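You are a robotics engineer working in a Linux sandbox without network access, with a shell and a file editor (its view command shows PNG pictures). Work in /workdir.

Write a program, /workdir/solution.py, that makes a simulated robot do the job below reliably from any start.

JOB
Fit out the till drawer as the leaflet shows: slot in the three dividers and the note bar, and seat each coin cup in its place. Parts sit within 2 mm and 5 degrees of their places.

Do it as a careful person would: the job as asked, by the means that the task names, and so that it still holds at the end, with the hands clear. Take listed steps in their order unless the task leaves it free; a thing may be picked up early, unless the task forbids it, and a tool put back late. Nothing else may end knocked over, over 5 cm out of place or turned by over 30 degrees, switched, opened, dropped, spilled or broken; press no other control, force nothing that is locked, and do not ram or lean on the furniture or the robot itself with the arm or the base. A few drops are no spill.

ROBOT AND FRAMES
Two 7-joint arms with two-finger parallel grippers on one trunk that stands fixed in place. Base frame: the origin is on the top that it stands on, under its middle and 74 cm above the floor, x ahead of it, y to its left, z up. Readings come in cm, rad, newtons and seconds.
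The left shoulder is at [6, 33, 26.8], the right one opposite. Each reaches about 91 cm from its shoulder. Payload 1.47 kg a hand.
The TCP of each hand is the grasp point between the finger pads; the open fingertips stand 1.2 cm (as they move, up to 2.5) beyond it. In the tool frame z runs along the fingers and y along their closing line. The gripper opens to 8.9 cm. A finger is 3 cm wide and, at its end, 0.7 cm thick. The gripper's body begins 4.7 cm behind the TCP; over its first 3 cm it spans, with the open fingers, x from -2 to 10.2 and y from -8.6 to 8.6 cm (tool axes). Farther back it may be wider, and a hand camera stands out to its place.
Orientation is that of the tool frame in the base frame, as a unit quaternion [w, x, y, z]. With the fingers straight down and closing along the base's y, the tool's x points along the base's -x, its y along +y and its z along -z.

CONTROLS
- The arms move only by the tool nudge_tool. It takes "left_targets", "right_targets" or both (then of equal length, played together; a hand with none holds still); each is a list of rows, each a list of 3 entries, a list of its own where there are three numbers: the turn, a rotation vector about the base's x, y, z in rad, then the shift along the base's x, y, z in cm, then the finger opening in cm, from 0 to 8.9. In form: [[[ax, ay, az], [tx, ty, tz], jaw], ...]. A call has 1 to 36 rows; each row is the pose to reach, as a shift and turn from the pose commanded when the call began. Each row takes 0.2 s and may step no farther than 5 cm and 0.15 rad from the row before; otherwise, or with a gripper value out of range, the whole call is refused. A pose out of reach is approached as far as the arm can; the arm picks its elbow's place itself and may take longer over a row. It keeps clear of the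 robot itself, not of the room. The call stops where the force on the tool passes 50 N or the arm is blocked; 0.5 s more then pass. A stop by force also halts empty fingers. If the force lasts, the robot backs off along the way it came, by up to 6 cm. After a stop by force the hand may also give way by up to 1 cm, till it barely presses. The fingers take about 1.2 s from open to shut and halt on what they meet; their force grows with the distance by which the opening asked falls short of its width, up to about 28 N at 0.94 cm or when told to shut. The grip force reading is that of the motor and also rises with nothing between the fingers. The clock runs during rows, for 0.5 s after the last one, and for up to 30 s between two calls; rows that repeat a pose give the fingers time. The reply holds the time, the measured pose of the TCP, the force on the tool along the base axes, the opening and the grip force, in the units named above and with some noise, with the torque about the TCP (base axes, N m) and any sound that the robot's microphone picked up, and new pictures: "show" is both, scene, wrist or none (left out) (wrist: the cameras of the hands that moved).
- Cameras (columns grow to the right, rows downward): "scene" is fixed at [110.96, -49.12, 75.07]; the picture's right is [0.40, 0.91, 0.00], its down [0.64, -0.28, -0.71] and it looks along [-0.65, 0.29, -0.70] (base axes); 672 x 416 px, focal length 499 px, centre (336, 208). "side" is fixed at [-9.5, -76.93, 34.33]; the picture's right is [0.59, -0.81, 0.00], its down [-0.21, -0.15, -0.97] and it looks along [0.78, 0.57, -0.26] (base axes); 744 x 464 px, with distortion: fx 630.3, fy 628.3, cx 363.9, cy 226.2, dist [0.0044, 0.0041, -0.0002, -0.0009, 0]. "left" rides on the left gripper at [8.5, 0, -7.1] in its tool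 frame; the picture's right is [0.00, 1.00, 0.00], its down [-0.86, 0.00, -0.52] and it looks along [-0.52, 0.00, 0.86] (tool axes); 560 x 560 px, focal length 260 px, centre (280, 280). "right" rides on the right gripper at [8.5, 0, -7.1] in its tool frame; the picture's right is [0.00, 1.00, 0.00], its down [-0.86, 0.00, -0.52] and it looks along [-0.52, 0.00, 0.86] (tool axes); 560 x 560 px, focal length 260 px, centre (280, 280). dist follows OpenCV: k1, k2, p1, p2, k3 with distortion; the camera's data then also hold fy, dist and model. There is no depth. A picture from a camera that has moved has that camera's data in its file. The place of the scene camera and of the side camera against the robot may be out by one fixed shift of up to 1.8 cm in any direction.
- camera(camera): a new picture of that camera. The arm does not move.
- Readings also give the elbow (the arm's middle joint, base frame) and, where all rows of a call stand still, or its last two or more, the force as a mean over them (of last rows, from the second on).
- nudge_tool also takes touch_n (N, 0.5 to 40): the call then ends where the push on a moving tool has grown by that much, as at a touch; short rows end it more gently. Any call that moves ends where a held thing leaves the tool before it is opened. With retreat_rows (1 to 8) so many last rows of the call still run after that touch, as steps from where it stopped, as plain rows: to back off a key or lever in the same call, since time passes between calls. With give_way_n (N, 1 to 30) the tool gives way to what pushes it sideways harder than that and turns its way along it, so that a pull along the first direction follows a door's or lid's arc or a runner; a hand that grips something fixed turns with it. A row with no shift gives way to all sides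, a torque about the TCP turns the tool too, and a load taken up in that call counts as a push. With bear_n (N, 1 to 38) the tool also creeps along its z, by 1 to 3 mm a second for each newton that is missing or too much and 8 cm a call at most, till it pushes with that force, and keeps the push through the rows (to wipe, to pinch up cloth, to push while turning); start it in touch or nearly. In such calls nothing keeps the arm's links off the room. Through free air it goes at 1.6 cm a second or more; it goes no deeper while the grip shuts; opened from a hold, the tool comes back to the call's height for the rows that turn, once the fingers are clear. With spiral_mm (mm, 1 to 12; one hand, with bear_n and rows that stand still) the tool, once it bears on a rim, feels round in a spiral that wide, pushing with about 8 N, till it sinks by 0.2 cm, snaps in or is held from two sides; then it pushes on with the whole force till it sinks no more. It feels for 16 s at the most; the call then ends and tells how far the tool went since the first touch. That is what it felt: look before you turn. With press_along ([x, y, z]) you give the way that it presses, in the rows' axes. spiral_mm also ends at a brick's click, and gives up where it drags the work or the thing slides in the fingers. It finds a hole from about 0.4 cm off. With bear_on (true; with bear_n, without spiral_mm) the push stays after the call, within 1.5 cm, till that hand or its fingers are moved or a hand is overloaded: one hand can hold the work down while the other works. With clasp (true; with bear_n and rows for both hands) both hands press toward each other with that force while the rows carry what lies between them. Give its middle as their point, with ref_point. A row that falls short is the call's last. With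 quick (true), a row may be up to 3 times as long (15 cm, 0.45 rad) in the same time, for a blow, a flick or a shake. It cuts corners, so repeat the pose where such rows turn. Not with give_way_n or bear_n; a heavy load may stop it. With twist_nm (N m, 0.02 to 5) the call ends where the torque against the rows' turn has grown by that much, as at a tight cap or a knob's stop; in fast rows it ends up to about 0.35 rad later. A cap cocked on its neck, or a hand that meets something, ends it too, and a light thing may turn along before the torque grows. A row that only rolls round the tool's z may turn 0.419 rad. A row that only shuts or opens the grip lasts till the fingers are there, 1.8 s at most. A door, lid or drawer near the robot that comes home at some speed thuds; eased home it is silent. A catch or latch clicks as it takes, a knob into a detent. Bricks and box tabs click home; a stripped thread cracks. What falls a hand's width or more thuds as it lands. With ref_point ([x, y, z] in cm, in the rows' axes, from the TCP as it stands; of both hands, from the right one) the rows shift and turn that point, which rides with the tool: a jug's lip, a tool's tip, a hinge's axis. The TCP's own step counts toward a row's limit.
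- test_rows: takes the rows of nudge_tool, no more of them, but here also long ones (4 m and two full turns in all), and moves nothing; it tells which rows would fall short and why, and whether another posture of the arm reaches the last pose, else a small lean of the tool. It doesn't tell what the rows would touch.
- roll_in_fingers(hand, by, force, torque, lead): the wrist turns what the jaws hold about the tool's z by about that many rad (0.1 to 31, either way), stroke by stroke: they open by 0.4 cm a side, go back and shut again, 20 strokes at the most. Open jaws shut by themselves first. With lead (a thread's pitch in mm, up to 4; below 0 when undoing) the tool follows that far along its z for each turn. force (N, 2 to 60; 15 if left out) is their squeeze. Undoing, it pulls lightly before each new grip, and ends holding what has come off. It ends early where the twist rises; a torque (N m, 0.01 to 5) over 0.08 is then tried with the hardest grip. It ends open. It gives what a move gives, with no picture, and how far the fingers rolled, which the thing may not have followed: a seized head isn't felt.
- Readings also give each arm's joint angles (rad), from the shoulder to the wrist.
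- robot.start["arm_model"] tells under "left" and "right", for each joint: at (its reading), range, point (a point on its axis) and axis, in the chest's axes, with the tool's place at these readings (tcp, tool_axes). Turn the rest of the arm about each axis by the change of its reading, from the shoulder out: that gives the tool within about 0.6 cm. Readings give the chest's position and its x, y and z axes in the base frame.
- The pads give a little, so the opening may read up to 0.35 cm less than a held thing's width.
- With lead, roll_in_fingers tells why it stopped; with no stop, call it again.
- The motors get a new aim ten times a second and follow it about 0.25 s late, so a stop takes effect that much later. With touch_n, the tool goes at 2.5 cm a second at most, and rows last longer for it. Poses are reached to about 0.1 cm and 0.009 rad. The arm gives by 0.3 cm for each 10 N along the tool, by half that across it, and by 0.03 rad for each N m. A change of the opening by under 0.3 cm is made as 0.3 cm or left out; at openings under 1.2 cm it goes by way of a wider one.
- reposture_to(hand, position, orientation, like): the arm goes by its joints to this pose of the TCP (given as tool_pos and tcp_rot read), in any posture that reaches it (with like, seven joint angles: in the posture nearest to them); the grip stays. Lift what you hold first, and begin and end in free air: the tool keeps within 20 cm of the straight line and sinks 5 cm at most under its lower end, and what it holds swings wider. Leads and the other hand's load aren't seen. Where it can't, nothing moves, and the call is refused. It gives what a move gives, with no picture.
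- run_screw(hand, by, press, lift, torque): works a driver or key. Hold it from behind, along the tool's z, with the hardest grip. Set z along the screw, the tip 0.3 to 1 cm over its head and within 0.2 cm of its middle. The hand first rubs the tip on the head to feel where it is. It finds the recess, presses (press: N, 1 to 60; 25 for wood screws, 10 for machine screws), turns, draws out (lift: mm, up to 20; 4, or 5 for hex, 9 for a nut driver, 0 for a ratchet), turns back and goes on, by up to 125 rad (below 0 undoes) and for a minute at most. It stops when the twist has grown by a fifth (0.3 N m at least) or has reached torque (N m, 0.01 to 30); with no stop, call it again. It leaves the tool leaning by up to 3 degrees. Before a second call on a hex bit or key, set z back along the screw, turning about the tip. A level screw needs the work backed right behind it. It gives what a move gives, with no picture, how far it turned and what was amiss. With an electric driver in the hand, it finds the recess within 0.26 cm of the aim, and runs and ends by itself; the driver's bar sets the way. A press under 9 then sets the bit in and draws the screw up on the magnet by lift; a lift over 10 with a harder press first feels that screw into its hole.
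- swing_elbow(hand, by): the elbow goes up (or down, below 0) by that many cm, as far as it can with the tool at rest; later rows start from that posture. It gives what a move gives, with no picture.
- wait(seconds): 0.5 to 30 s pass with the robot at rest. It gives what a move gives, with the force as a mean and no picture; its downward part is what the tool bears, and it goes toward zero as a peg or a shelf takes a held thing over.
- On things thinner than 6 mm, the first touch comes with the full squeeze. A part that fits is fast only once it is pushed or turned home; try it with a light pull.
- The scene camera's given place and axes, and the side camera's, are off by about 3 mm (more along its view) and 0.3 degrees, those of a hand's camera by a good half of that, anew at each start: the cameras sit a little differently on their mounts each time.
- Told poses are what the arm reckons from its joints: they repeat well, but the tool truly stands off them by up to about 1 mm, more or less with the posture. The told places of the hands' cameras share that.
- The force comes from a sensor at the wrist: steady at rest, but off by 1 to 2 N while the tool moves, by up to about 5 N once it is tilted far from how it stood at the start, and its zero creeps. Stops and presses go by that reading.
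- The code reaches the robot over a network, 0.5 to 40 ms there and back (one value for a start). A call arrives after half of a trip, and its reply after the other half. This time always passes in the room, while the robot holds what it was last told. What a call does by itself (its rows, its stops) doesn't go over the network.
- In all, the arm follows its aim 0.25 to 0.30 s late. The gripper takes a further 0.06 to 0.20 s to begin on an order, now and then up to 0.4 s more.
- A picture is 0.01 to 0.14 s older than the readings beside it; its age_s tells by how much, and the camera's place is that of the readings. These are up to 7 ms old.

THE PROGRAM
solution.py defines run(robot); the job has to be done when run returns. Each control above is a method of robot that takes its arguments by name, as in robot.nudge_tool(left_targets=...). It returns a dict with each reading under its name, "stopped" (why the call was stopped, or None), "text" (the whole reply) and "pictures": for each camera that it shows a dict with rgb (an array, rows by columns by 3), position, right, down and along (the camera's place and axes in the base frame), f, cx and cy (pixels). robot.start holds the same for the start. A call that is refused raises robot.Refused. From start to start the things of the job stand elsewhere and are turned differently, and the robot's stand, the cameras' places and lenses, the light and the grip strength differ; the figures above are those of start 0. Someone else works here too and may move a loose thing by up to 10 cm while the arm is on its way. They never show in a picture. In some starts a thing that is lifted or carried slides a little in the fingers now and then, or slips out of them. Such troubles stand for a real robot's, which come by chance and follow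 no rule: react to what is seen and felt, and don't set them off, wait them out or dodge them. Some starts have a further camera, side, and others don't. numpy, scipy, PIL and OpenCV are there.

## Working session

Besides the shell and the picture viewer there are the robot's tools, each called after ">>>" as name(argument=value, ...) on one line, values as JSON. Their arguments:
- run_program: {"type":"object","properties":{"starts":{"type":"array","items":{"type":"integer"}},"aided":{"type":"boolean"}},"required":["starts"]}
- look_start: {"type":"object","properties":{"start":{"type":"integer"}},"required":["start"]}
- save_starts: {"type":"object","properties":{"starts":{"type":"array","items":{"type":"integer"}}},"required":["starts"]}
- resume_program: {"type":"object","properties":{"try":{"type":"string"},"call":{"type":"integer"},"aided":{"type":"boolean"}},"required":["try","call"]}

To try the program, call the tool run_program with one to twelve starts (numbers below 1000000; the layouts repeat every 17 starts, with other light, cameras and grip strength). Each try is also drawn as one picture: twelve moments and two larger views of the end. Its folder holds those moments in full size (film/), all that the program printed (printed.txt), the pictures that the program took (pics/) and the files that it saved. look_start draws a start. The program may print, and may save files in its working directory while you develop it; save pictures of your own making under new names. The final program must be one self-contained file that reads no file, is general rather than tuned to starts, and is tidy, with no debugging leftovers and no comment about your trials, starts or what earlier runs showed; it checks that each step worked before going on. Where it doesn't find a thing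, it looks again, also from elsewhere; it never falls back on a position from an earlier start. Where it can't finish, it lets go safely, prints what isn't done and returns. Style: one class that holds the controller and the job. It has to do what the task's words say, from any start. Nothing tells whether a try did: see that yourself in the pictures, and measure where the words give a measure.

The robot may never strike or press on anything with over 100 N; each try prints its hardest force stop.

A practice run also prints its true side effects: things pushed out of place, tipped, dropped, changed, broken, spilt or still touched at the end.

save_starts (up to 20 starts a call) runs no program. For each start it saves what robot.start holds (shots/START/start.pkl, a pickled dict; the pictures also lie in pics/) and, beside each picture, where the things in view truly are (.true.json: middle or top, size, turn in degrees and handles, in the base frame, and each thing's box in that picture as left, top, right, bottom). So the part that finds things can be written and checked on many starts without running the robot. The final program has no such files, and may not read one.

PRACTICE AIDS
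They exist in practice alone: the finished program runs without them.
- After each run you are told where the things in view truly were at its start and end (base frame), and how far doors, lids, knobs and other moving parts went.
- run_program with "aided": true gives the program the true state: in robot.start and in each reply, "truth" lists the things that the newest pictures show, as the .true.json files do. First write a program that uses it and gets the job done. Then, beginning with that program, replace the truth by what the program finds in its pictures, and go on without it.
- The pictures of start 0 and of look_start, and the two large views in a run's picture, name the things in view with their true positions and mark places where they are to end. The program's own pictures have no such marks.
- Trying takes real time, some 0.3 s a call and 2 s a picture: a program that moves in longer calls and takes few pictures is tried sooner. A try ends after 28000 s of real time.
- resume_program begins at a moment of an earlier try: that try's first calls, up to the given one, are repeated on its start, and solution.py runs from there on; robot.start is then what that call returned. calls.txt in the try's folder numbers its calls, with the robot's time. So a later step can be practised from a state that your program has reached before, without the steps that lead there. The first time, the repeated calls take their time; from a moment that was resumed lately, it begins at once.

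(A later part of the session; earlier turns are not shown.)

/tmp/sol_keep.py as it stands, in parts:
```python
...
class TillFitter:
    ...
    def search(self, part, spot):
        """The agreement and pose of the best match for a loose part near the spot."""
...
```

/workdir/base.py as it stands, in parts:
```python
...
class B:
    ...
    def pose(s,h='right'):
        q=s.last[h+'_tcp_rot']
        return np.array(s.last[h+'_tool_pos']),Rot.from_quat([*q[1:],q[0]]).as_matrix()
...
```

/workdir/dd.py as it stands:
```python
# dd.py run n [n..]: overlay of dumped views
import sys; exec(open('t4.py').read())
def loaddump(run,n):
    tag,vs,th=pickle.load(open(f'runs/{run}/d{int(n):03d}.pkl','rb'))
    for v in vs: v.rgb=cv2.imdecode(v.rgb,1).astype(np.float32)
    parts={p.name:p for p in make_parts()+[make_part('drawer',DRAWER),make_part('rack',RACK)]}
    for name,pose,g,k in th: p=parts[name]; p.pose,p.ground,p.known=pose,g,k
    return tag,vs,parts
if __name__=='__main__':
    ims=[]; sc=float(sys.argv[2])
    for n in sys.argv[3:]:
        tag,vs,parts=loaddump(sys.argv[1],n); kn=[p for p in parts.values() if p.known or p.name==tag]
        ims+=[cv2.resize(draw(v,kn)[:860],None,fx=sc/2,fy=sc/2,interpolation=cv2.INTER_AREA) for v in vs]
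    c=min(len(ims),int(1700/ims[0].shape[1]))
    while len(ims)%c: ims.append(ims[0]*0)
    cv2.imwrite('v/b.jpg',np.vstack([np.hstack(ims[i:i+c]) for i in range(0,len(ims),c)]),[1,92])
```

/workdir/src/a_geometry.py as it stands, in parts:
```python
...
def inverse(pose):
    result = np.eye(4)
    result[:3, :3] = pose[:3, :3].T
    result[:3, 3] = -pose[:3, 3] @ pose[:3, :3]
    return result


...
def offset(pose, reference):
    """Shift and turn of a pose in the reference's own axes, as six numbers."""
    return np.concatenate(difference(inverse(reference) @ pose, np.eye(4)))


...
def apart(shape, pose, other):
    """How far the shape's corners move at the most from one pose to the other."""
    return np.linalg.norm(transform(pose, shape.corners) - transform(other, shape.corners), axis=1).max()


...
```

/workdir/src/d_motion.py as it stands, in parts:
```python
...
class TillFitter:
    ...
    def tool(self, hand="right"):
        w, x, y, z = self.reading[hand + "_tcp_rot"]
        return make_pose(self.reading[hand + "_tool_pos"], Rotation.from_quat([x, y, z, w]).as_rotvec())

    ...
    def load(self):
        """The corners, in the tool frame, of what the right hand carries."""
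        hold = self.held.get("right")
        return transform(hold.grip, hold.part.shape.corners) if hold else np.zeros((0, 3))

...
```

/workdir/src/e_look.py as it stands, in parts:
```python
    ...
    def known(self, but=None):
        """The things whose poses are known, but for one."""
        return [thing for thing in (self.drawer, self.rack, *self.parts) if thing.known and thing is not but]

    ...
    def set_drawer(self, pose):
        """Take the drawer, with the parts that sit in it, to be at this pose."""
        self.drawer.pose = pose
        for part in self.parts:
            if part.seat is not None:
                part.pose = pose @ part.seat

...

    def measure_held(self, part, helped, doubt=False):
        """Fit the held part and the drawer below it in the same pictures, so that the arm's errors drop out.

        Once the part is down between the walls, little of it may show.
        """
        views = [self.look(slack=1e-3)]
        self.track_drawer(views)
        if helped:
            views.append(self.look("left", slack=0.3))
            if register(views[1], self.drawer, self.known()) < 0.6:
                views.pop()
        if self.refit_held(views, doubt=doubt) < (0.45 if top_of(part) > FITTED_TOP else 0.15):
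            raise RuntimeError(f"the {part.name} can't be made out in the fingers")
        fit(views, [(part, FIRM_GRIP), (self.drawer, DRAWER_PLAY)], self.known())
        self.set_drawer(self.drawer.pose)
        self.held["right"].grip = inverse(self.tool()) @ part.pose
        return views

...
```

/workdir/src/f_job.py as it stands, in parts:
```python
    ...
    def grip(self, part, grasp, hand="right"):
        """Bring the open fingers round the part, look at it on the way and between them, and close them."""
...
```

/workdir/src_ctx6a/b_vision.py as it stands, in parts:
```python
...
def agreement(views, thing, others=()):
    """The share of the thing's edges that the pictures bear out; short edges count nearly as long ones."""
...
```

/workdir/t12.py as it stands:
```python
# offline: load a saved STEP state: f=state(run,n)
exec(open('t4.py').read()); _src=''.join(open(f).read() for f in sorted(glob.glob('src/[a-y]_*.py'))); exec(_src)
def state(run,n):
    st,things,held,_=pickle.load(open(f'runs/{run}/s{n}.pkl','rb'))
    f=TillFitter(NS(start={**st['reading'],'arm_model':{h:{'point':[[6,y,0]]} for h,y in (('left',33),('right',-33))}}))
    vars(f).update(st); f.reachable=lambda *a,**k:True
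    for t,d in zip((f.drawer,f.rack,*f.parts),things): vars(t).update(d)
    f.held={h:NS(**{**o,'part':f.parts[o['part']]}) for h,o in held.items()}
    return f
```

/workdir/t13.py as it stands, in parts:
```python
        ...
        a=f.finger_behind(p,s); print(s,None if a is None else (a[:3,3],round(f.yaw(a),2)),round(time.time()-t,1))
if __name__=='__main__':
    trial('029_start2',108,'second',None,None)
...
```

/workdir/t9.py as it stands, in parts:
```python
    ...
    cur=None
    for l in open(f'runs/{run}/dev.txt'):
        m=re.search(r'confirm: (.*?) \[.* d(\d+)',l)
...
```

>>> run_program(starts=[101,102,103,104,105,106,107,108,109,110,111,112])

```text
start 101: the program ran to its end; ended at 288 s after 215 calls; force stops 0; side effects: none; picture: runs/033_start101/film.png
truly, at the start (base frame, cm): till drawer middle [53.9, -23.3, 2.8], turned -174.0 degrees; walnut coin divider middle [26.4, -21.8, 2.9], turned 91.0 degrees; birch note divider middle [22.1, -21.9, 2.9], turned 91.0 degrees; birch note divider middle [30.7, -21.8, 2.9], turned -89.0 degrees; walnut note bar middle [35.1, -21.7, 3.5], turned 91.0 degrees; red coin cup middle [73.6, -11.0, 3.6], turned 157.0 degrees; yellow coin cup middle [78.3, -33.4, 3.6], turned -40.0 degrees; blue coin cup middle [73.2, -23.5, 3.6], turned -113.0 degrees; till drawer leaflet middle [44.1, 16.5, 13.3], turned 6.0 degrees; divider parts board middle [28.6, -21.8, 1.3], turned 1.0 degrees
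truly, at the end (base frame, cm): till drawer middle [53.9, -23.3, 2.8], turned -174.0 degrees; walnut coin divider middle [53.6, -19.1, 2.9], turned -174.0 degrees; birch note divider middle [50.2, -24.7, 2.9], turned -85.0 degrees; birch note divider middle [58.0, -23.9, 2.9], turned -84.0 degrees; walnut note bar middle [54.5, -28.3, 5.2], turned -175.0 degrees; red coin cup middle [61.1, -15.2, 3.0], turned -174.0 degrees; yellow coin cup middle [53.3, -16.1, 3.0], turned 6.0 degrees; blue coin cup middle [45.5, -16.8, 3.0], turned -175.0 degrees; coin cup board middle [76.1, -22.3, 0.6], turned 3.0 degrees; till drawer leaflet middle [44.1, 16.5, 13.3], turned 6.0 degrees; divider parts board middle [28.7, -21.8, 1.3], turned 1.0 degrees

start 102: the program ran to its end; ended at 336 s after 249 calls; force stops 0; side effects: none; picture: runs/033_start102/film.png
truly, at the start (base frame, cm): till drawer middle [54.9, -18.0, 2.8], turned -1.0 degrees; walnut coin divider middle [27.0, -21.8, 2.9], turned 96.0 degrees; birch note divider middle [22.7, -22.2, 2.9], turned 96.0 degrees; birch note divider middle [31.3, -21.3, 2.9], turned -84.0 degrees; walnut note bar middle [35.7, -20.9, 3.5], turned 96.0 degrees; red coin cup middle [82.4, -12.1, 3.6], turned -40.0 degrees; yellow coin cup middle [75.1, -31.7, 3.6], turned 71.0 degrees; blue coin cup middle [77.8, -21.0, 3.6], turned 1.0 degrees; till drawer leaflet middle [55.3, 12.9, 13.3], turned -3.0 degrees; divider parts board middle [29.2, -21.5, 1.3], turned 6.0 degrees
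truly, at the end (base frame, cm): till drawer middle [54.9, -18.2, 2.8], turned -1.0 degrees; walnut coin divider middle [54.9, -22.4, 2.9], turned -1.0 degrees; birch note divider middle [58.9, -17.2, 2.9], turned 89.0 degrees; birch note divider middle [51.1, -17.2, 2.9], turned 89.0 degrees; walnut note bar middle [55.0, -13.2, 5.2], turned 179.0 degrees; red coin cup middle [47.1, -25.4, 3.0], turned 179.0 degrees; yellow coin cup middle [54.9, -25.5, 3.0], turned -1.0 degrees; blue coin cup middle [62.7, -25.6, 3.0], turned -1.0 degrees; coin cup board middle [77.8, -21.0, 0.6], turned 1.0 degrees; till drawer leaflet middle [55.3, 12.9, 13.3], turned -3.0 degrees; divider parts board middle [29.2, -21.5, 1.3], turned 6.0 degrees

start 103: the program ran to its end; ended at 344 s after 265 calls; force stops 0; side effects: none; picture: runs/033_start103/film.png
truly, at the start (base frame, cm): till drawer middle [54.5, -15.0, 2.8], turned 0.0 degrees; walnut coin divider middle [27.0, -23.1, 2.9], turned 98.0 degrees; birch note divider middle [22.8, -23.7, 2.9], turned 98.0 degrees; birch note divider middle [31.3, -22.5, 2.9], turned -82.0 degrees; walnut note bar middle [35.6, -21.9, 3.5], turned 98.0 degrees; red coin cup middle [79.1, -9.2, 3.6], turned -167.0 degrees; yellow coin cup middle [77.1, -37.3, 3.1], turned 9.0 degrees; blue coin cup middle [73.3, -22.6, 3.6], turned -21.0 degrees; till drawer leaflet middle [59.0, 14.0, 13.3], turned -10.0 degrees; divider parts board middle [29.2, -22.8, 1.3], turned 8.0 degrees
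truly, at the end (base frame, cm): till drawer middle [54.6, -15.0, 2.8], turned 0.0 degrees; walnut coin divider middle [54.6, -19.2, 2.9], turned 0.0 degrees; birch note divider middle [58.5, -14.0, 2.9], turned 90.0 degrees; birch note divider middle [50.7, -14.0, 2.9], turned 90.0 degrees; walnut note bar middle [54.6, -10.0, 5.2], turned 180.0 degrees; red coin cup middle [46.8, -22.3, 3.0], turned -180.0 degrees; yellow coin cup middle [54.6, -22.3, 3.0], turned 0.0 degrees; blue coin cup middle [62.4, -22.4, 3.0], turned 180.0 degrees; till drawer leaflet middle [59.0, 14.0, 13.3], turned -10.0 degrees; coin cup board middle [76.6, -22.1, 0.6], turned 6.0 degrees; divider parts board middle [29.2, -22.8, 1.3], turned 8.0 degrees

start 104: the program ran to its end; ended at 371 s after 296 calls; force stops 0; side effects: none; picture: runs/033_start104/film.png
truly, at the start (base frame, cm): till drawer middle [55.0, -15.0, 2.8], turned -4.0 degrees; walnut coin divider middle [27.5, -23.3, 2.9], turned 94.0 degrees; birch note divider middle [23.2, -23.6, 2.9], turned 94.0 degrees; birch note divider middle [31.8, -23.0, 2.9], turned -86.0 degrees; walnut note bar middle [36.2, -22.7, 3.5], turned 94.0 degrees; red coin cup middle [81.6, -12.8, 3.6], turned 130.0 degrees; yellow coin cup middle [72.2, -35.4, 3.3], turned -18.0 degrees; blue coin cup middle [78.4, -22.6, 3.6], turned 2.0 degrees; till drawer leaflet middle [57.1, 13.7, 13.3], turned 3.0 degrees; divider parts board middle [29.7, -23.1, 1.3], turned 4.0 degrees
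truly, at the end (base frame, cm): till drawer middle [55.2, -15.0, 2.8], turned -4.0 degrees; walnut coin divider middle [54.9, -19.2, 2.9], turned 176.0 degrees; birch note divider middle [51.4, -13.7, 2.9], turned 86.0 degrees; birch note divider middle [59.2, -14.2, 2.9], turned 86.0 degrees; walnut note bar middle [55.5, -10.0, 5.2], turned 176.0 degrees; red coin cup middle [46.9, -21.8, 3.0], turned -4.0 degrees; yellow coin cup middle [54.7, -22.3, 3.0], turned -4.0 degrees; blue coin cup middle [62.5, -22.8, 3.0], turned 176.0 degrees; till drawer leaflet middle [57.1, 13.7, 13.3], turned 3.0 degrees; coin cup board middle [78.4, -22.6, 0.6], turned 2.0 degrees; divider parts board middle [29.7, -23.2, 1.3], turned 4.0 degrees

start 105: the program ran to its end; ended at 325 s after 236 calls; force stops 0; side effects: none; picture: runs/033_start105/film.png
truly, at the start (base frame, cm): till drawer middle [54.8, -15.0, 2.8], turned 0.0 degrees; walnut coin divider middle [24.9, -19.7, 2.9], turned 107.0 degrees; birch note divider middle [20.8, -21.0, 2.9], turned 107.0 degrees; birch note divider middle [29.0, -18.5, 2.9], turned -73.0 degrees; walnut note bar middle [33.2, -17.2, 3.5], turned 107.0 degrees; red coin cup middle [71.9, -7.1, 3.3], turned -80.0 degrees; yellow coin cup middle [75.1, -31.1, 3.6], turned 85.0 degrees; blue coin cup middle [83.7, -12.5, 3.2], turned 88.0 degrees; till drawer leaflet middle [49.4, 16.6, 13.3], turned 9.0 degrees; divider parts board middle [27.0, -19.1, 1.3], turned 17.0 degrees
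truly, at the end (base frame, cm): till drawer middle [54.8, -15.0, 2.8], turned 0.0 degrees; walnut coin divider middle [54.9, -19.2, 2.9], turned -180.0 degrees; birch note divider middle [58.7, -13.9, 2.9], turned 90.0 degrees; birch note divider middle [50.9, -14.0, 2.9], turned 90.0 degrees; walnut note bar middle [54.8, -10.0, 5.2], turned -180.0 degrees; red coin cup middle [47.1, -22.3, 3.0], turned -180.0 degrees; yellow coin cup middle [55.0, -22.2, 3.0], turned 0.0 degrees; blue coin cup middle [62.7, -22.2, 3.0], turned 1.0 degrees; coin cup board middle [77.8, -20.6, 0.6], turned 11.0 degrees; till drawer leaflet middle [49.4, 16.6, 13.3], turned 9.0 degrees; divider parts board middle [26.9, -19.1, 1.3], turned 17.0 degrees

start 106: the program ran to its end; ended at 354 s after 268 calls; force stops 0; side effects: none; picture: runs/033_start106/film.png
truly, at the start (base frame, cm): till drawer middle [52.8, -18.8, 2.8], turned 12.0 degrees; walnut coin divider middle [23.3, -19.6, 2.9], turned 98.0 degrees; birch note divider middle [19.1, -20.2, 2.9], turned 98.0 degrees; birch note divider middle [27.6, -19.0, 2.9], turned -82.0 degrees; walnut note bar middle [31.9, -18.4, 3.5], turned 98.0 degrees; red coin cup middle [77.8, -11.8, 3.6], turned -133.0 degrees; yellow coin cup middle [78.3, -34.8, 3.6], turned -180.0 degrees; blue coin cup middle [74.3, -23.8, 3.6], turned -30.0 degrees; till drawer leaflet middle [54.5, 14.7, 13.3], turned 9.0 degrees; divider parts board middle [25.5, -19.3, 1.3], turned 8.0 degrees; coin cup board middle [77.5, -23.5, 0.6], turned 2.0 degrees
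truly, at the end (base frame, cm): till drawer middle [52.8, -18.8, 2.8], turned 12.0 degrees; walnut coin divider middle [53.7, -22.9, 2.9], turned -168.0 degrees; birch note divider middle [56.4, -17.0, 2.9], turned 102.0 degrees; birch note divider middle [48.8, -18.6, 2.9], turned 102.0 degrees; walnut note bar middle [51.8, -13.9, 5.2], turned -168.0 degrees; red coin cup middle [46.8, -27.6, 3.0], turned -168.0 degrees; yellow coin cup middle [54.4, -25.9, 3.0], turned 12.0 degrees; blue coin cup middle [62.0, -24.3, 3.0], turned 12.0 degrees; coin cup board middle [77.5, -23.5, 0.6], turned 2.0 degrees; divider parts board middle [25.2, -19.3, 1.3], turned 8.0 degrees; till drawer leaflet middle [54.5, 14.7, 13.3], turned 9.0 degrees

start 107: the program ran to its end; ended at 472 s after 444 calls; force stops 0; side effects: none; picture: runs/033_start107/film.png
truly, at the start (base frame, cm): till drawer middle [55.8, -15.8, 2.8], turned 1.0 degrees; walnut coin divider middle [27.4, -20.3, 2.9], turned 87.0 degrees; birch note divider middle [23.1, -20.1, 2.9], turned 87.0 degrees; birch note divider middle [31.7, -20.6, 2.9], turned -93.0 degrees; walnut note bar middle [36.1, -20.9, 3.5], turned 87.0 degrees; red coin cup middle [75.4, -11.0, 3.6], turned -102.0 degrees; yellow coin cup middle [77.2, -34.4, 3.6], turned 98.0 degrees; blue coin cup middle [75.1, -23.0, 3.6], turned 83.0 degrees; till drawer leaflet middle [49.3, 14.0, 13.3], turned -1.0 degrees; divider parts board middle [29.6, -20.5, 1.3], turned -3.0 degrees
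truly, at the end (base frame, cm): till drawer middle [55.5, -16.1, 2.8], turned 1.0 degrees; walnut coin divider middle [55.6, -20.3, 2.9], turned 1.0 degrees; birch note divider middle [59.4, -15.0, 2.9], turned 91.0 degrees; birch note divider middle [51.6, -15.1, 2.9], turned 91.0 degrees; walnut note bar middle [55.4, -11.0, 5.2], turned 1.0 degrees; red coin cup middle [47.9, -23.5, 3.0], turned 1.0 degrees; yellow coin cup middle [55.7, -23.4, 3.0], turned -179.0 degrees; blue coin cup middle [63.5, -23.2, 3.0], turned -179.0 degrees; coin cup board middle [76.7, -23.5, 0.6], turned 0.0 degrees; till drawer leaflet middle [49.3, 14.0, 13.3], turned -1.0 degrees; divider parts board middle [29.6, -20.5, 1.3], turned -3.0 degrees
the note bar would not go in
the note bar would not go in

start 108: the program ran to its end; ended at 290 s after 225 calls; force stops 0; side effects: none; picture: runs/033_start108/film.png
truly, at the start (base frame, cm): till drawer middle [55.9, -16.1, 2.8], turned 6.0 degrees; walnut coin divider middle [27.4, -23.4, 2.9], turned 87.0 degrees; birch note divider middle [23.1, -23.2, 2.9], turned 87.0 degrees; birch note divider middle [31.7, -23.7, 2.9], turned -93.0 degrees; walnut note bar middle [36.1, -23.9, 3.5], turned 87.0 degrees; red coin cup middle [82.9, -10.5, 3.6], turned 72.0 degrees; yellow coin cup middle [76.7, -35.2, 3.6], turned 174.0 degrees; blue coin cup middle [76.8, -19.9, 3.6], turned 88.0 degrees; till drawer leaflet middle [61.4, 13.2, 13.3], turned -1.0 degrees; divider parts board middle [29.6, -23.6, 1.3], turned -3.0 degrees; coin cup board middle [77.8, -22.6, 0.6], turned -1.0 degrees
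truly, at the end (base frame, cm): till drawer middle [56.0, -16.1, 2.8], turned 6.0 degrees; walnut coin divider middle [56.5, -20.2, 2.9], turned 6.0 degrees; birch note divider middle [59.8, -14.6, 2.9], turned 96.0 degrees; birch note divider middle [52.0, -15.5, 2.9], turned 96.0 degrees; walnut note bar middle [55.4, -11.1, 5.2], turned -174.0 degrees; red coin cup middle [49.1, -24.2, 3.0], turned 6.0 degrees; yellow coin cup middle [56.8, -23.3, 3.0], turned 6.0 degrees; blue coin cup middle [64.6, -22.5, 3.0], turned -174.0 degrees; coin cup board middle [77.8, -22.6, 0.6], turned -1.0 degrees; till drawer leaflet middle [61.4, 13.2, 13.3], turned -1.0 degrees; divider parts board middle [29.4, -23.5, 1.3], turned -3.0 degrees

start 109: the program ran to its end; ended at 285 s after 225 calls; force stops 0; side effects: none; picture: runs/033_start109/film.png
truly, at the start (base frame, cm): till drawer middle [54.9, -17.9, 2.8], turned -1.0 degrees; walnut coin divider middle [25.8, -21.8, 2.9], turned 107.0 degrees; birch note divider middle [21.7, -23.0, 2.9], turned 107.0 degrees; birch note divider middle [29.9, -20.5, 2.9], turned -73.0 degrees; walnut note bar middle [34.1, -19.2, 3.5], turned 107.0 degrees; red coin cup middle [73.7, -11.4, 3.6], turned 5.0 degrees; yellow coin cup middle [75.3, -31.7, 3.6], turned -143.0 degrees; blue coin cup middle [74.9, -20.1, 3.6], turned -77.0 degrees; till drawer leaflet middle [52.8, 16.2, 13.3], turned 6.0 degrees; divider parts board middle [27.9, -21.1, 1.3], turned 17.0 degrees
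truly, at the end (base frame, cm): till drawer middle [54.9, -17.9, 2.8], turned -1.0 degrees; walnut coin divider middle [54.8, -22.1, 2.9], turned 179.0 degrees; birch note divider middle [58.9, -17.0, 2.9], turned 89.0 degrees; birch note divider middle [51.1, -16.8, 2.9], turned 89.0 degrees; walnut note bar middle [55.1, -12.9, 5.2], turned 179.0 degrees; red coin cup middle [47.0, -24.9, 3.0], turned 179.0 degrees; yellow coin cup middle [54.8, -25.1, 3.0], turned -1.0 degrees; blue coin cup middle [62.6, -25.3, 3.0], turned 178.0 degrees; coin cup board middle [77.7, -22.1, 0.6], turned 5.0 degrees; divider parts board middle [27.7, -21.2, 1.3], turned 17.0 degrees; till drawer leaflet middle [52.8, 16.2, 13.3], turned 6.0 degrees

start 110: the program ran to its end; ended at 281 s after 210 calls; force stops 0; side effects: none; picture: runs/033_start110/film.png
truly, at the start (base frame, cm): till drawer middle [50.5, -16.9, 2.8], turned 1.0 degrees; walnut coin divider middle [21.3, -22.8, 2.9], turned 89.0 degrees; birch note divider middle [17.0, -22.8, 2.9], turned 89.0 degrees; birch note divider middle [25.6, -22.9, 2.9], turned -91.0 degrees; walnut note bar middle [30.0, -22.9, 3.5], turned 89.0 degrees; red coin cup middle [73.7, -15.3, 3.6], turned -8.0 degrees; yellow coin cup middle [67.1, -36.1, 3.6], turned 0.0 degrees; blue coin cup middle [72.6, -27.4, 3.6], turned -177.0 degrees; till drawer leaflet middle [38.5, 16.2, 13.3], turned -3.0 degrees; divider parts board middle [23.5, -22.8, 1.3], turned -1.0 degrees; coin cup board middle [72.4, -24.2, 0.6], turned -8.0 degrees
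truly, at the end (base frame, cm): till drawer middle [50.5, -16.9, 2.8], turned 1.0 degrees; walnut coin divider middle [50.6, -21.1, 2.9], turned -179.0 degrees; birch note divider middle [54.4, -15.8, 2.9], turned 91.0 degrees; birch note divider middle [46.6, -16.0, 2.9], turned 91.0 degrees; walnut note bar middle [50.4, -11.9, 5.2], turned -179.0 degrees; red coin cup middle [42.8, -24.3, 3.0], turned -179.0 degrees; yellow coin cup middle [50.7, -24.2, 3.0], turned 1.0 degrees; blue coin cup middle [58.5, -24.0, 3.0], turned 1.0 degrees; till drawer leaflet middle [38.5, 16.2, 13.3], turned -3.0 degrees; coin cup board middle [72.4, -24.2, 0.6], turned -8.0 degrees; divider parts board middle [23.4, -22.8, 1.3], turned -1.0 degrees

start 111: the program ran to its end; ended at 289 s after 214 calls; force stops 0; side effects: none; picture: runs/033_start111/film.png
truly, at the start (base frame, cm): till drawer middle [54.5, -15.7, 2.8], turned 0.0 degrees; walnut coin divider middle [27.7, -20.9, 2.9], turned 84.0 degrees; birch note divider middle [23.4, -20.4, 2.9], turned 84.0 degrees; birch note divider middle [32.0, -21.3, 2.9], turned -96.0 degrees; walnut note bar middle [36.4, -21.8, 3.5], turned 84.0 degrees; red coin cup middle [73.2, -17.0, 3.6], turned -94.0 degrees; yellow coin cup middle [76.2, -33.8, 3.6], turned 167.0 degrees; blue coin cup middle [81.7, -22.0, 3.6], turned -141.0 degrees; till drawer leaflet middle [44.1, 15.8, 13.3], turned 9.0 degrees; divider parts board middle [29.9, -21.1, 1.3], turned -6.0 degrees
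truly, at the end (base frame, cm): till drawer middle [54.5, -15.7, 2.8], turned 0.0 degrees; walnut coin divider middle [54.5, -19.9, 2.9], turned 0.0 degrees; birch note divider middle [58.5, -14.7, 2.9], turned 90.0 degrees; birch note divider middle [50.7, -14.6, 2.9], turned 90.0 degrees; walnut note bar middle [54.6, -10.6, 5.2], turned 0.0 degrees; red coin cup middle [46.7, -22.9, 3.0], turned 180.0 degrees; yellow coin cup middle [54.6, -23.0, 3.0], turned -1.0 degrees; blue coin cup middle [62.3, -23.0, 3.0], turned 179.0 degrees; till drawer leaflet middle [44.1, 15.8, 13.3], turned 9.0 degrees; divider parts board middle [29.8, -21.1, 1.3], turned -6.0 degrees; coin cup board middle [78.0, -22.2, 0.6], turned -5.0 degrees; counter door blank middle [36.5, -5.8, -20.1], turned 0.0 degrees

start 112: the program ran to its end; ended at 471 s after 315 calls; force stops 0; side effects: none; picture: runs/033_start112/film.png
truly, at the start (base frame, cm): till drawer middle [55.9, -15.5, 2.8], turned -3.0 degrees; walnut coin divider middle [27.2, -21.0, 2.9], turned 82.0 degrees; birch note divider middle [23.0, -20.4, 2.9], turned 82.0 degrees; birch note divider middle [31.5, -21.6, 2.9], turned -98.0 degrees; walnut note bar middle [35.8, -22.3, 3.5], turned 82.0 degrees; red coin cup middle [83.7, -11.9, 3.1], turned 96.0 degrees; yellow coin cup middle [71.3, -35.9, 3.2], turned -161.0 degrees; blue coin cup middle [80.3, -22.1, 3.6], turned -137.0 degrees; coin cup board middle [77.2, -22.1, 0.6], turned 5.0 degrees; till drawer leaflet middle [43.5, 17.4, 13.3], turned 7.0 degrees; divider parts board middle [29.4, -21.3, 1.3], turned -8.0 degrees
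truly, at the end (base frame, cm): till drawer middle [55.9, -15.6, 2.8], turned -3.0 degrees; walnut coin divider middle [55.7, -19.7, 2.9], turned -3.0 degrees; birch note divider middle [52.1, -14.3, 2.9], turned 87.0 degrees; birch note divider middle [59.9, -14.8, 2.9], turned 87.0 degrees; walnut note bar middle [56.2, -10.6, 5.2], turned -3.0 degrees; red coin cup middle [47.7, -22.4, 3.0], turned 177.0 degrees; yellow coin cup middle [55.6, -22.8, 3.0], turned -3.0 degrees; blue coin cup middle [63.3, -23.3, 3.0], turned 177.0 degrees; coin cup board middle [77.2, -22.1, 0.6], turned 6.0 degrees; till drawer leaflet middle [43.5, 17.4, 13.3], turned 7.0 degrees; divider parts board middle [29.4, -21.3, 1.3], turned -8.0 degrees
the first note divider slipped out of the fingers
```

```bash
cd /workdir; for s in runs/033_start*; do echo -n "$(basename $s) $(grep -c line_up $s/dev.txt) | "; done; echo; awk '/plan: note bar/{f=1} f' runs/033_start107/dev.txt | grep -v "feel_to: short 0.[01].*[0-9] $" | sed 's/stopped in row/ST/; s/measure_held/mh/' | cut -c1-150 | head -60
```

```text
033_start101 7 | 033_start102 8 | 033_start103 8 | 033_start104 10 | 033_start105 7 | 033_start106 10 | 033_start107 19 | 033_start108 8 | 033_start109 8 | 033_start110 7 | 033_start111 7 | 033_start112 7 | 
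[177] plan: note bar tool [-0.   0.   2.2] z [ 0.  0. -1.] w 1.2/3.0
[181] travel: [ 36. -21.  12.] [ 0.3 -0.3  0.1  2.7  0.1  0.7 -1.2] roll -1.1
[181] confirm: note bar [ 36.14 -20.98   3.42] [-0.8 -0.1 86.4] 0.82 d28
[186] confirm: note bar [ 36.15 -21.07   3.42] [-0.8 -0.1 86.4] 0.88 d29
[187] set_jaw: right 0.0 -> 1.2 F [0.3, 0.1, 1.0] [-0.1, -0.1, 0.1]
STEP 144
[189] choose: [ 55.9 -10.9   4.3]
[193] travel: [ 56. -11.  12.] [ 0.3  0.4  0.1  1.9 -0.   0.9  0.4] roll 0.4
[195] bring_left: True [44.29  3.12 25.27] apart 18.3
[195] mh: d30 off [ 2.74 -0.03 52.43] [1.  6.3 0.4] ag 0.37 0.87 0.81 0.93 grip [0.12 0.09 2.17]
[199] mh: d31 off [ 0.56  0.27 16.75] [ 4.5 -3.8 -2.2] ag 0.88 0.82 0.82 0.91 grip [0.1  0.07 2.19]
[200] line_up: aim err [ 0.4  0.2 -0.2  3.9 -3.2 -1.9]
[202] mh: d32 off [-3.58  0.03  4.02] [ 6.6 -4.   0.7] ag 0.44 0.81 0.85 0.93 grip [-0.25  0.05  2.2 ]
[204] feel_to: short 0.42 F [0.3, -0.2, 1.3] T [0.0, 0.09, 0.02] w 1.2 ST 4 (righ
[204] mh: d33 off [-0.93 -0.03  2.88] [  4.5 -36.5   1.4] ag 0.55 0.82 0.76 0.93 grip [-0.07  0.05  1.92]
[206] mh: d34 off [ 0.67  0.38 24.19] [  4.9 -26.2   0.1] ag 0.57 0.85 0.69 0.92 grip [0.16 0.08 1.9 ]
[206] mh: d35 off [ 0.73  0.35 23.48] [  4.8 -24.9   1.9] ag 0.43 0.85 0.80 0.92 grip [0.17 0.08 1.96]
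[211] mh: d36 off [ 0.29  0.45 17.14] [ 5.9 -7.7  1.1] ag 0.61 0.82 0.72 0.91 grip [0.17 0.07 1.92]
[212] line_up: aim err [0.3 0.2 0.4 1.7 2.  1. ]
[214] mh: d37 off [0.35 0.15 4.83] [ 2.1 -5.4  1.5] ag 0.56 0.83 0.68 0.92 grip [0.21 0.03 1.82]
[215] feel_to: short 0.82 F [-0.1, 0.0, 1.3] T [0.01, 0.0, 0.01] w 1.2 ST 3 (righ
[215] mh: d38 off [0.38 0.9  3.09] [ 1.1 11.3  1.7] ag 0.26 0.84 0.86 0.94 grip [0.13 0.04 1.92]
[218] feel_to: short 0.63 F [0.5, -0.1, 0.6] T [0.0, 0.06, 0.01] w 1.2 ST 3 (righ
[218] mh: d39 off [-1.56  0.36  1.81] [  3.  -21.2   1.4] ag 0.54 0.84 0.86 0.93 grip [-0.08  0.06  1.98]
[220] mh: d40 off [ 5.6   0.2  23.64] [  2.8 -21.2   2.4] ag 0.55 0.89 0.57 0.92 grip [0.63 0.06 1.96]
[220] mh: d41 off [ 6.18 -0.06 22.76] [  3.8 -12.2   0.5] ag 0.59 0.87 0.59 0.92 grip [0.68 0.05 2.05]
[224] mh: d42 off [-2.62  0.32 17.74] [-0.1 -2.6  1.4] ag 0.56 0.87 0.67 0.93 grip [0.41 0.07 2.01]
[225] mh: d43 off [ 1.87  0.29 17.31] [-0.4 -2.2 -0.7] ag 0.56 0.85 0.60 0.89 grip [0.55 0.07 1.98]
[226] mh: d44 off [-0.96  0.   17.43] [-1.6 -3.1  1.1] ag 0.55 0.83 0.65 0.93 grip [0.46 0.07 1.97]
[229] line_up: aim err [ 0.1 -0.5  0.  -1.3 -2.7  0.9]
[230] mh: d45 off [-2.31 -0.23  7.4 ] [-0.1 44.7  2.7] ag 0.56 0.84 0.68 0.94 grip [0.17 0.06 1.81]
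[232] mh: d46 off [-2.98 -0.4  21.61] [-1.  38.7  2. ] ag 0.60 0.85 0.73 0.92 grip [0.21 0.08 1.81]
[232] mh: d47 off [-2.96 -0.41 21.5 ] [-1.1 39.5  2.2] ag 0.61 0.88 0.73 0.91 grip [0.21 0.08 1.82]
[236] mh: d48 off [ 0.03  0.3  17.58] [  2.5 -12.6   2.1] ag 0.53 0.84 0.69 0.92 grip [0.19 0.05 1.72]
[239] line_up: aim err [-0.1  0.3  0.2 -1.1 -0.5  1.8]
[240] mh: d49 off [0.78 0.06 4.35] [-1.2  1.7  2.6] ag 0.55 0.83 0.73 0.95 grip [0.21 0.05 1.84]
[242] feel_to: short 0.83 F [0.8, 0.2, 0.4] T [0.03, 0.05, 0.06] w 1.2 ST 3 (righ
[242] mh: d50 off [0.35 0.02 2.32] [  1.  -15.6   0.2] ag 0.58 0.82 0.87 0.95 grip [0.15 0.06 1.88]
[245] feel_to: short 0.58 F [-2.2, -1.4, 8.3] T [0.02, -0.13, 0.05] w 1.2 
[245] mh: d51 off [1.23 0.2  1.82] [ -0.6 -14.5   0.2] ag 0.58 0.84 0.85 0.94 grip [0.12 0.06 1.9 ]
[247] mh: d52 off [ 1.24  0.35 18.68] [-4.  -7.  -0.2] ag 0.61 0.86 0.76 0.92 grip [0.16 0.05 1.9 ]
[247] !! insert: the note bar would not go in | None w 1.2 [ 55.7  -10.84   7.98] [0.356, 0.428, 0.07, 1.927, -0.049, 0.78, 0.436] d53
[252] park_left: [33.94 12.02 36.02] [0.609, -0.429, 0.024, 2.077, 0.014, 1.492, -2.512]
STEP 221
[254] travel: [ 53. -19.  26.] [0.3 0.1 0.  1.9 0.  1.2 0.3] roll 0.3
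STEP 223
[254] choose: [ 55.8 -10.9   4.3]
[259] travel: [ 56. -11.  11.] [ 0.3  0.4  0.1  1.9 -0.   0.9  0.4] roll 0.4
[261] bring_left: True [44.09  3.08 25.29] apart 18.2
[261] mh: d54 off [-0.29 -0.51 52.21] [ 2.1  3.1 -2.8] ag 0.59 0.88 0.75 0.94 grip [0.16 0.09 1.91]
[264] mh: d55 off [ 0.28 -0.16 16.9 ] [ 3.3  3.2 -4.2] ag 0.45 0.83 0.72 0.93 grip [0.15 0.08 1.89]
[267] line_up: aim err [ 0.3 -0.2 -0.3  2.8  2.8 -3.6]
[268] mh: d56 off [0.44 0.01 4.01] [5.3 3.8 0. ] ag 0.52 0.81 0.84 0.93 grip [0.14 0.06 1.88]
[270] feel_to: short 0.65 F [0.2, 0.7, 1.4] T [-0.02, -0.01, 0.11] w 1.2 ST 3 (righ
[270] mh: d57 off [0.4  0.11 2.49] [2.1 1.8 0.2] ag 0.57 0.80 0.84 0.92 grip [0.15 0.04 1.9 ]
[271] feel_to: short 0.58 F [-2.1, -0.7, 9.3] T [-0.08, -0.15, 0.1] w 1.2 
[271] mh: d58 off [0.78 0.9  5.26] [  3.3 -38.5  -3.2] ag 0.36 0.82 0.62 0.95 grip [0.11 0.04 1.53]
[274] mh: d59 off [ 0.13  0.28 15.05] [ 2.7 -9.4 -0.7] ag 0.60 0.84 0.74 0.92 grip [0.17 0.06 1.84]
[274] mh: d60 off [ 0.17  0.34 15.67] [  3.1 -16.9  -1.1] ag 0.61 0.86 0.69 0.92 grip [0.17 0.06 1.78]
[277] mh: d61 off [ 0.49 -0.07 15.83] [-0.8 11.8  1.8] ag 0.58 0.82 0.74 0.92 grip [0.16 0.08 1.85]
```

```bash
cd /workdir && python dd.py 033_start107 1.45 31 37 >/dev/null
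```

```text
(no output)
```

View /workdir/v/b.jpg

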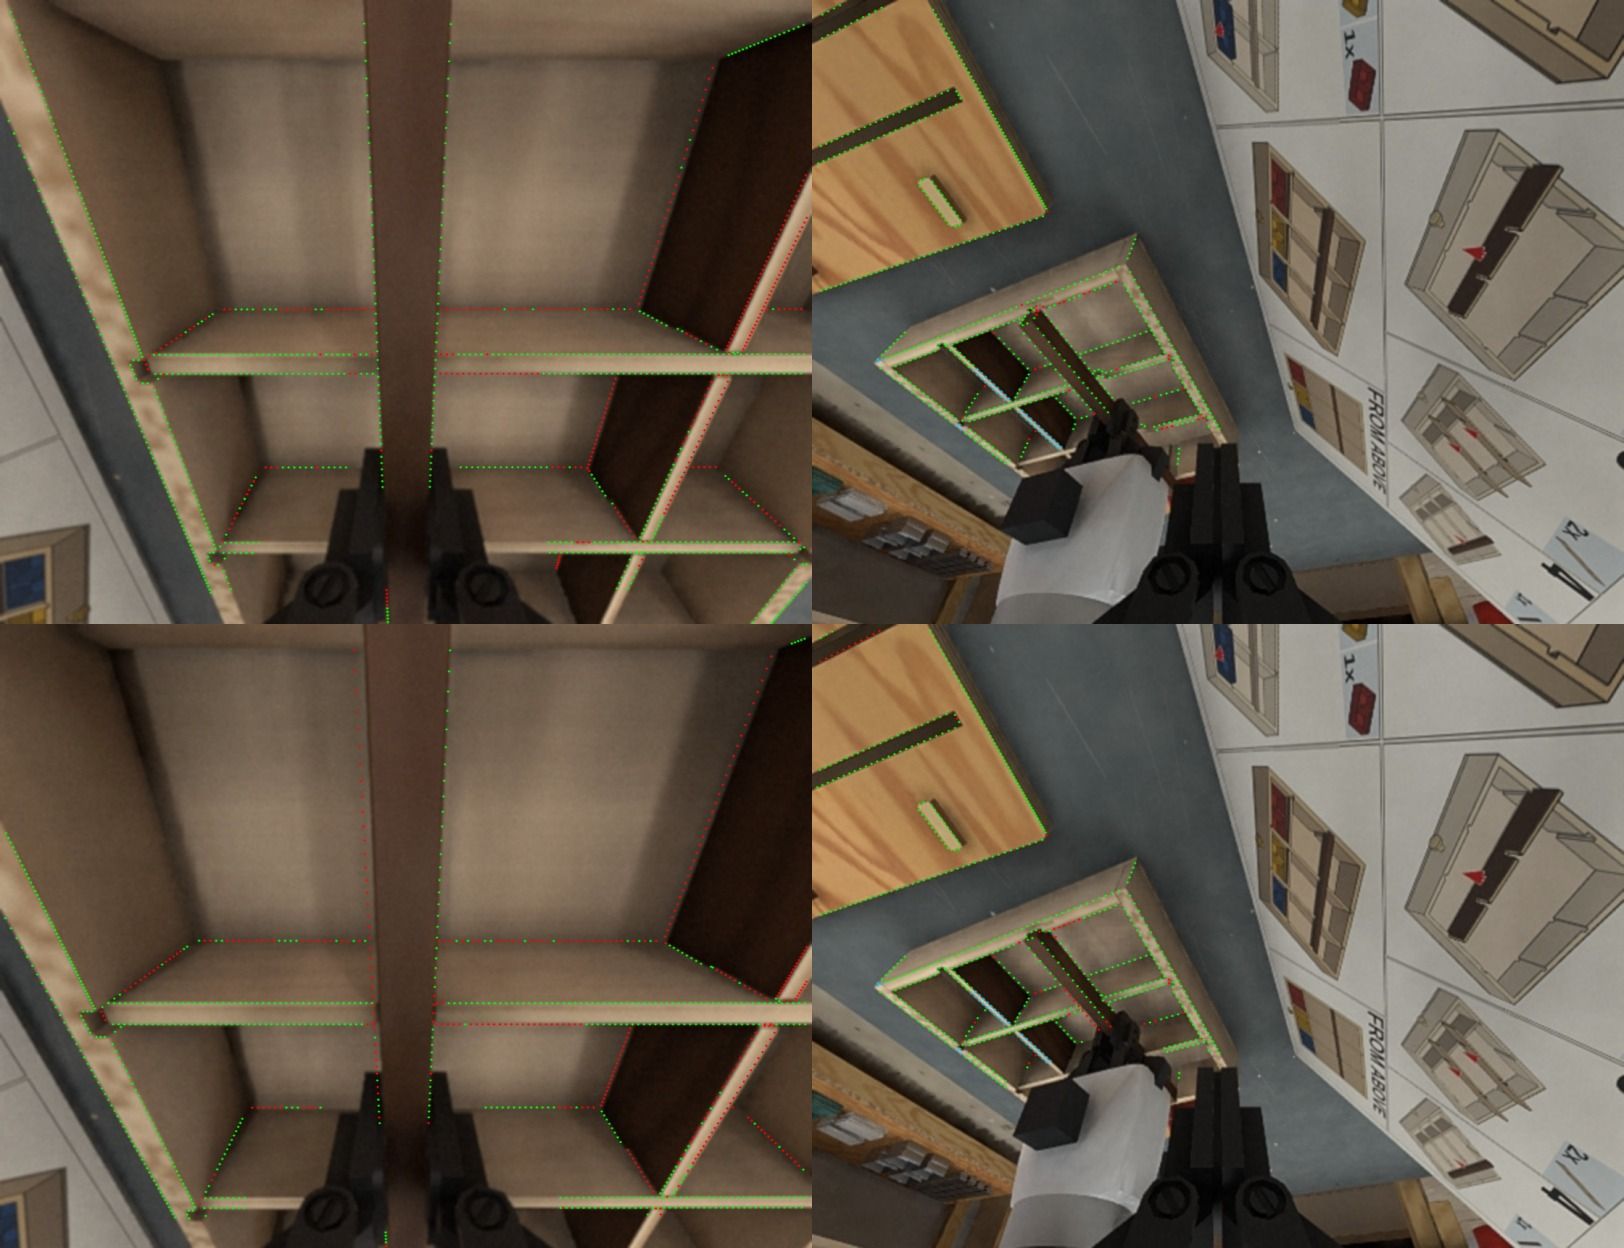

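```bash
cd /workdir && grep -h calibrate runs/033_start107/dev.txt | cut -c1-140; python - <<'E'
import re,glob,numpy as np
for f in sorted(glob.glob('/workdir/runs/033_*/dev.txt')):
    part=None; d={}
    for l in open(f):
        m=re.search(r'plan: (\w+ \w+)',l)
        if m: part=m.group(1)
        m=re.search(r'measure_held: d.* ag (\S+) .*grip \[(.*)\]',l)
        if m: d.setdefault(part,[]).append((float(m.group(1)),*map(float,m.group(2).split())))
    print(f[-11:-8],' '.join(f"{k[:3]} y{np.median(np.array(v)[:,2]):+.2f} a{np.min(np.array(v)[:,0]):.2f}" for k,v in d.items()))
E
cat > t14.py <<'E'
# offline replay of measure_held over the dumps of a run
exec(open('t12.py').read()); import re,sys,time
np.set_printoptions(precision=2,suppress=True,linewidth=160)
def loadviews(run,n):
    tag,vs,th=pickle.load(open(f'runs/{run}/d{int(n):03d}.pkl','rb'))
    for v in vs: v.rgb=cv2.imdecode(v.rgb,1).astype(np.float32); v.sway=np.eye(4)
    return vs,th
def holds(run):
    out=[]; step=None
    for l in open(f'runs/{run}/dev.txt'):
        if l.startswith('STEP'): step=int(l.split()[1]); out.append((step,[]))
        m=re.search(r'\] measure_held: d(\d+) ',l)
        if m: out[-1][1].append(int(m.group(1)))
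    return [o for o in out if o[1]]
def replay(run,step,dumps,patch=None):
    f=state(run,step); hold=f.held['right']; part=hold.part; rows=[]
    for n in dumps:
        vs,th=loadviews(run,n)
        f.tool=lambda hand='right': vs[0].hands[int(hand=='right')][0]
        f.look=lambda hand='right',slack=0: vs[int(hand=='left')]
        f.set_drawer(th[0][1]); part.pose=f.tool()@hold.grip
        try: f.measure_held(part,len(vs)>1)
        except RuntimeError as e: rows.append([np.nan]*8); continue
        place=min(part.places,key=lambda p: apart(part.shape,part.pose,f.drawer.pose@p))
        o=offset(part.pose,f.drawer.pose@place)
        g=offset(inverse(hold.grip),hold.grasp.tool)
        rows.append([*(hold.grip[:3,3]*10),g[4]*1e3,agreement(vs[:1],part,f.known()),o[0]*10,o[1]*10,o[2]*10])
    return part.name,np.array(rows)
if __name__=='__main__':
    name,r=replay('033_start107',144,range(30,40)); print(r)
E
python t14.py
```

```text
[27] calibrate: [ 55.87 -15.91   2.8 ] [-0. -0.  1.] mount [-0.2 -0.9  2.   0.3  3.4  1.6]
101 coi y-0.03 a0.85 fir y+0.04 a0.66 sec y+0.07 a0.65 not y-0.02 a0.82 red y+0.07 a0.85 yel y-0.04 a0.64 blu y-0.05 a0.59
102 coi y+0.08 a0.62 fir y+0.03 a0.67 sec y+0.03 a0.70 not y+0.05 a0.51 red y+0.04 a0.92 yel y+0.03 a0.77 blu y-0.02 a0.81
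103 coi y-0.02 a0.59 fir y+0.00 a0.61 sec y-0.02 a0.17 not y-0.03 a0.68 yel y+0.01 a0.81 blu y+0.03 a0.61 red y+0.02 a0.42
104 coi y+0.05 a0.67 fir y-0.08 a0.58 sec y-0.05 a0.68 not y+0.02 a0.86 red y-0.04 a0.86 yel y-0.06 a0.71 blu y+0.05 a0.54
105 coi y-0.01 a0.73 fir y-0.01 a0.75 sec y+0.01 a0.63 not y-0.05 a0.80 red y+0.01 a0.92 yel y-0.01 a0.85 blu y-0.01 a0.68
106 coi y+0.04 a0.92 fir y+0.02 a0.36 sec y+0.03 a0.65 not y+0.00 a0.88 red y+0.06 a0.88 blu y-0.06 a0.82 yel y+0.05 a0.47
107 coi y+0.10 a0.55 fir y+0.01 a0.63 sec y+0.03 a0.51 not y+0.06 a0.16 red y+0.04 a0.90 yel y+0.03 a0.85 blu y+0.04 a0.74
108 coi y-0.01 a0.57 fir y+0.04 a0.54 sec y+0.00 a0.49 not y-0.02 a0.77 red y+0.05 a0.84 yel y-0.06 a0.43 blu y-0.05 a0.86
109 coi y+0.09 a0.74 fir y+0.03 a0.48 sec y+0.04 a0.66 not y+0.03 a0.73 red y-0.05 a0.71 yel y-0.04 a0.82 blu y+0.07 a0.69
110 coi y-0.02 a0.87 fir y+0.02 a0.84 sec y+0.01 a0.41 not y-0.03 a0.87 red y-0.04 a0.84 yel y+0.04 a0.76 blu y-0.04 a0.78
111 coi y-0.01 a0.45 fir y+0.02 a0.30 sec y-0.05 a0.58 not y-0.02 a0.87 red y+0.06 a0.79 yel y-0.06 a0.76 blu y+0.07 a0.83
112 coi y-0.01 a0.49 fir y+0.03 a0.42 sec y-0.04 a0.55 not y-0.02 a0.82 yel y+0.06 a0.54 blu y-0.01 a0.71 red y+0.00 a0.54
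[[  1.12   0.97  21.67   7.89   0.38   2.63  -0.01  52.44]
 [ -1.64   0.77  21.96  12.06   0.87  -2.09   0.24  16.68]
 [ -2.54   0.48  22.03   8.53   0.41  -3.56  -0.04   3.99]
 [ -1.85   0.7   21.85   8.62   0.82  -1.99  -0.32   0.26]
 [ -2.23   1.    21.72  10.06   0.41  -3.1    0.12  21.38]
 [  2.08   0.84  20.09 -14.34   0.44   1.1    0.26  23.05]
 [  1.89   0.76  19.56 -21.74   0.61   0.48   0.36  16.8 ]
 [ -2.11   0.49  19.41 -18.     0.6   -3.84  -0.07   3.72]
 [ -3.23   0.43  20.42  -5.19   0.21  -4.18   0.78   2.06]
 [ -1.26   0.58  20.13 -25.45   0.54  -1.97   0.36   1.51]]
```

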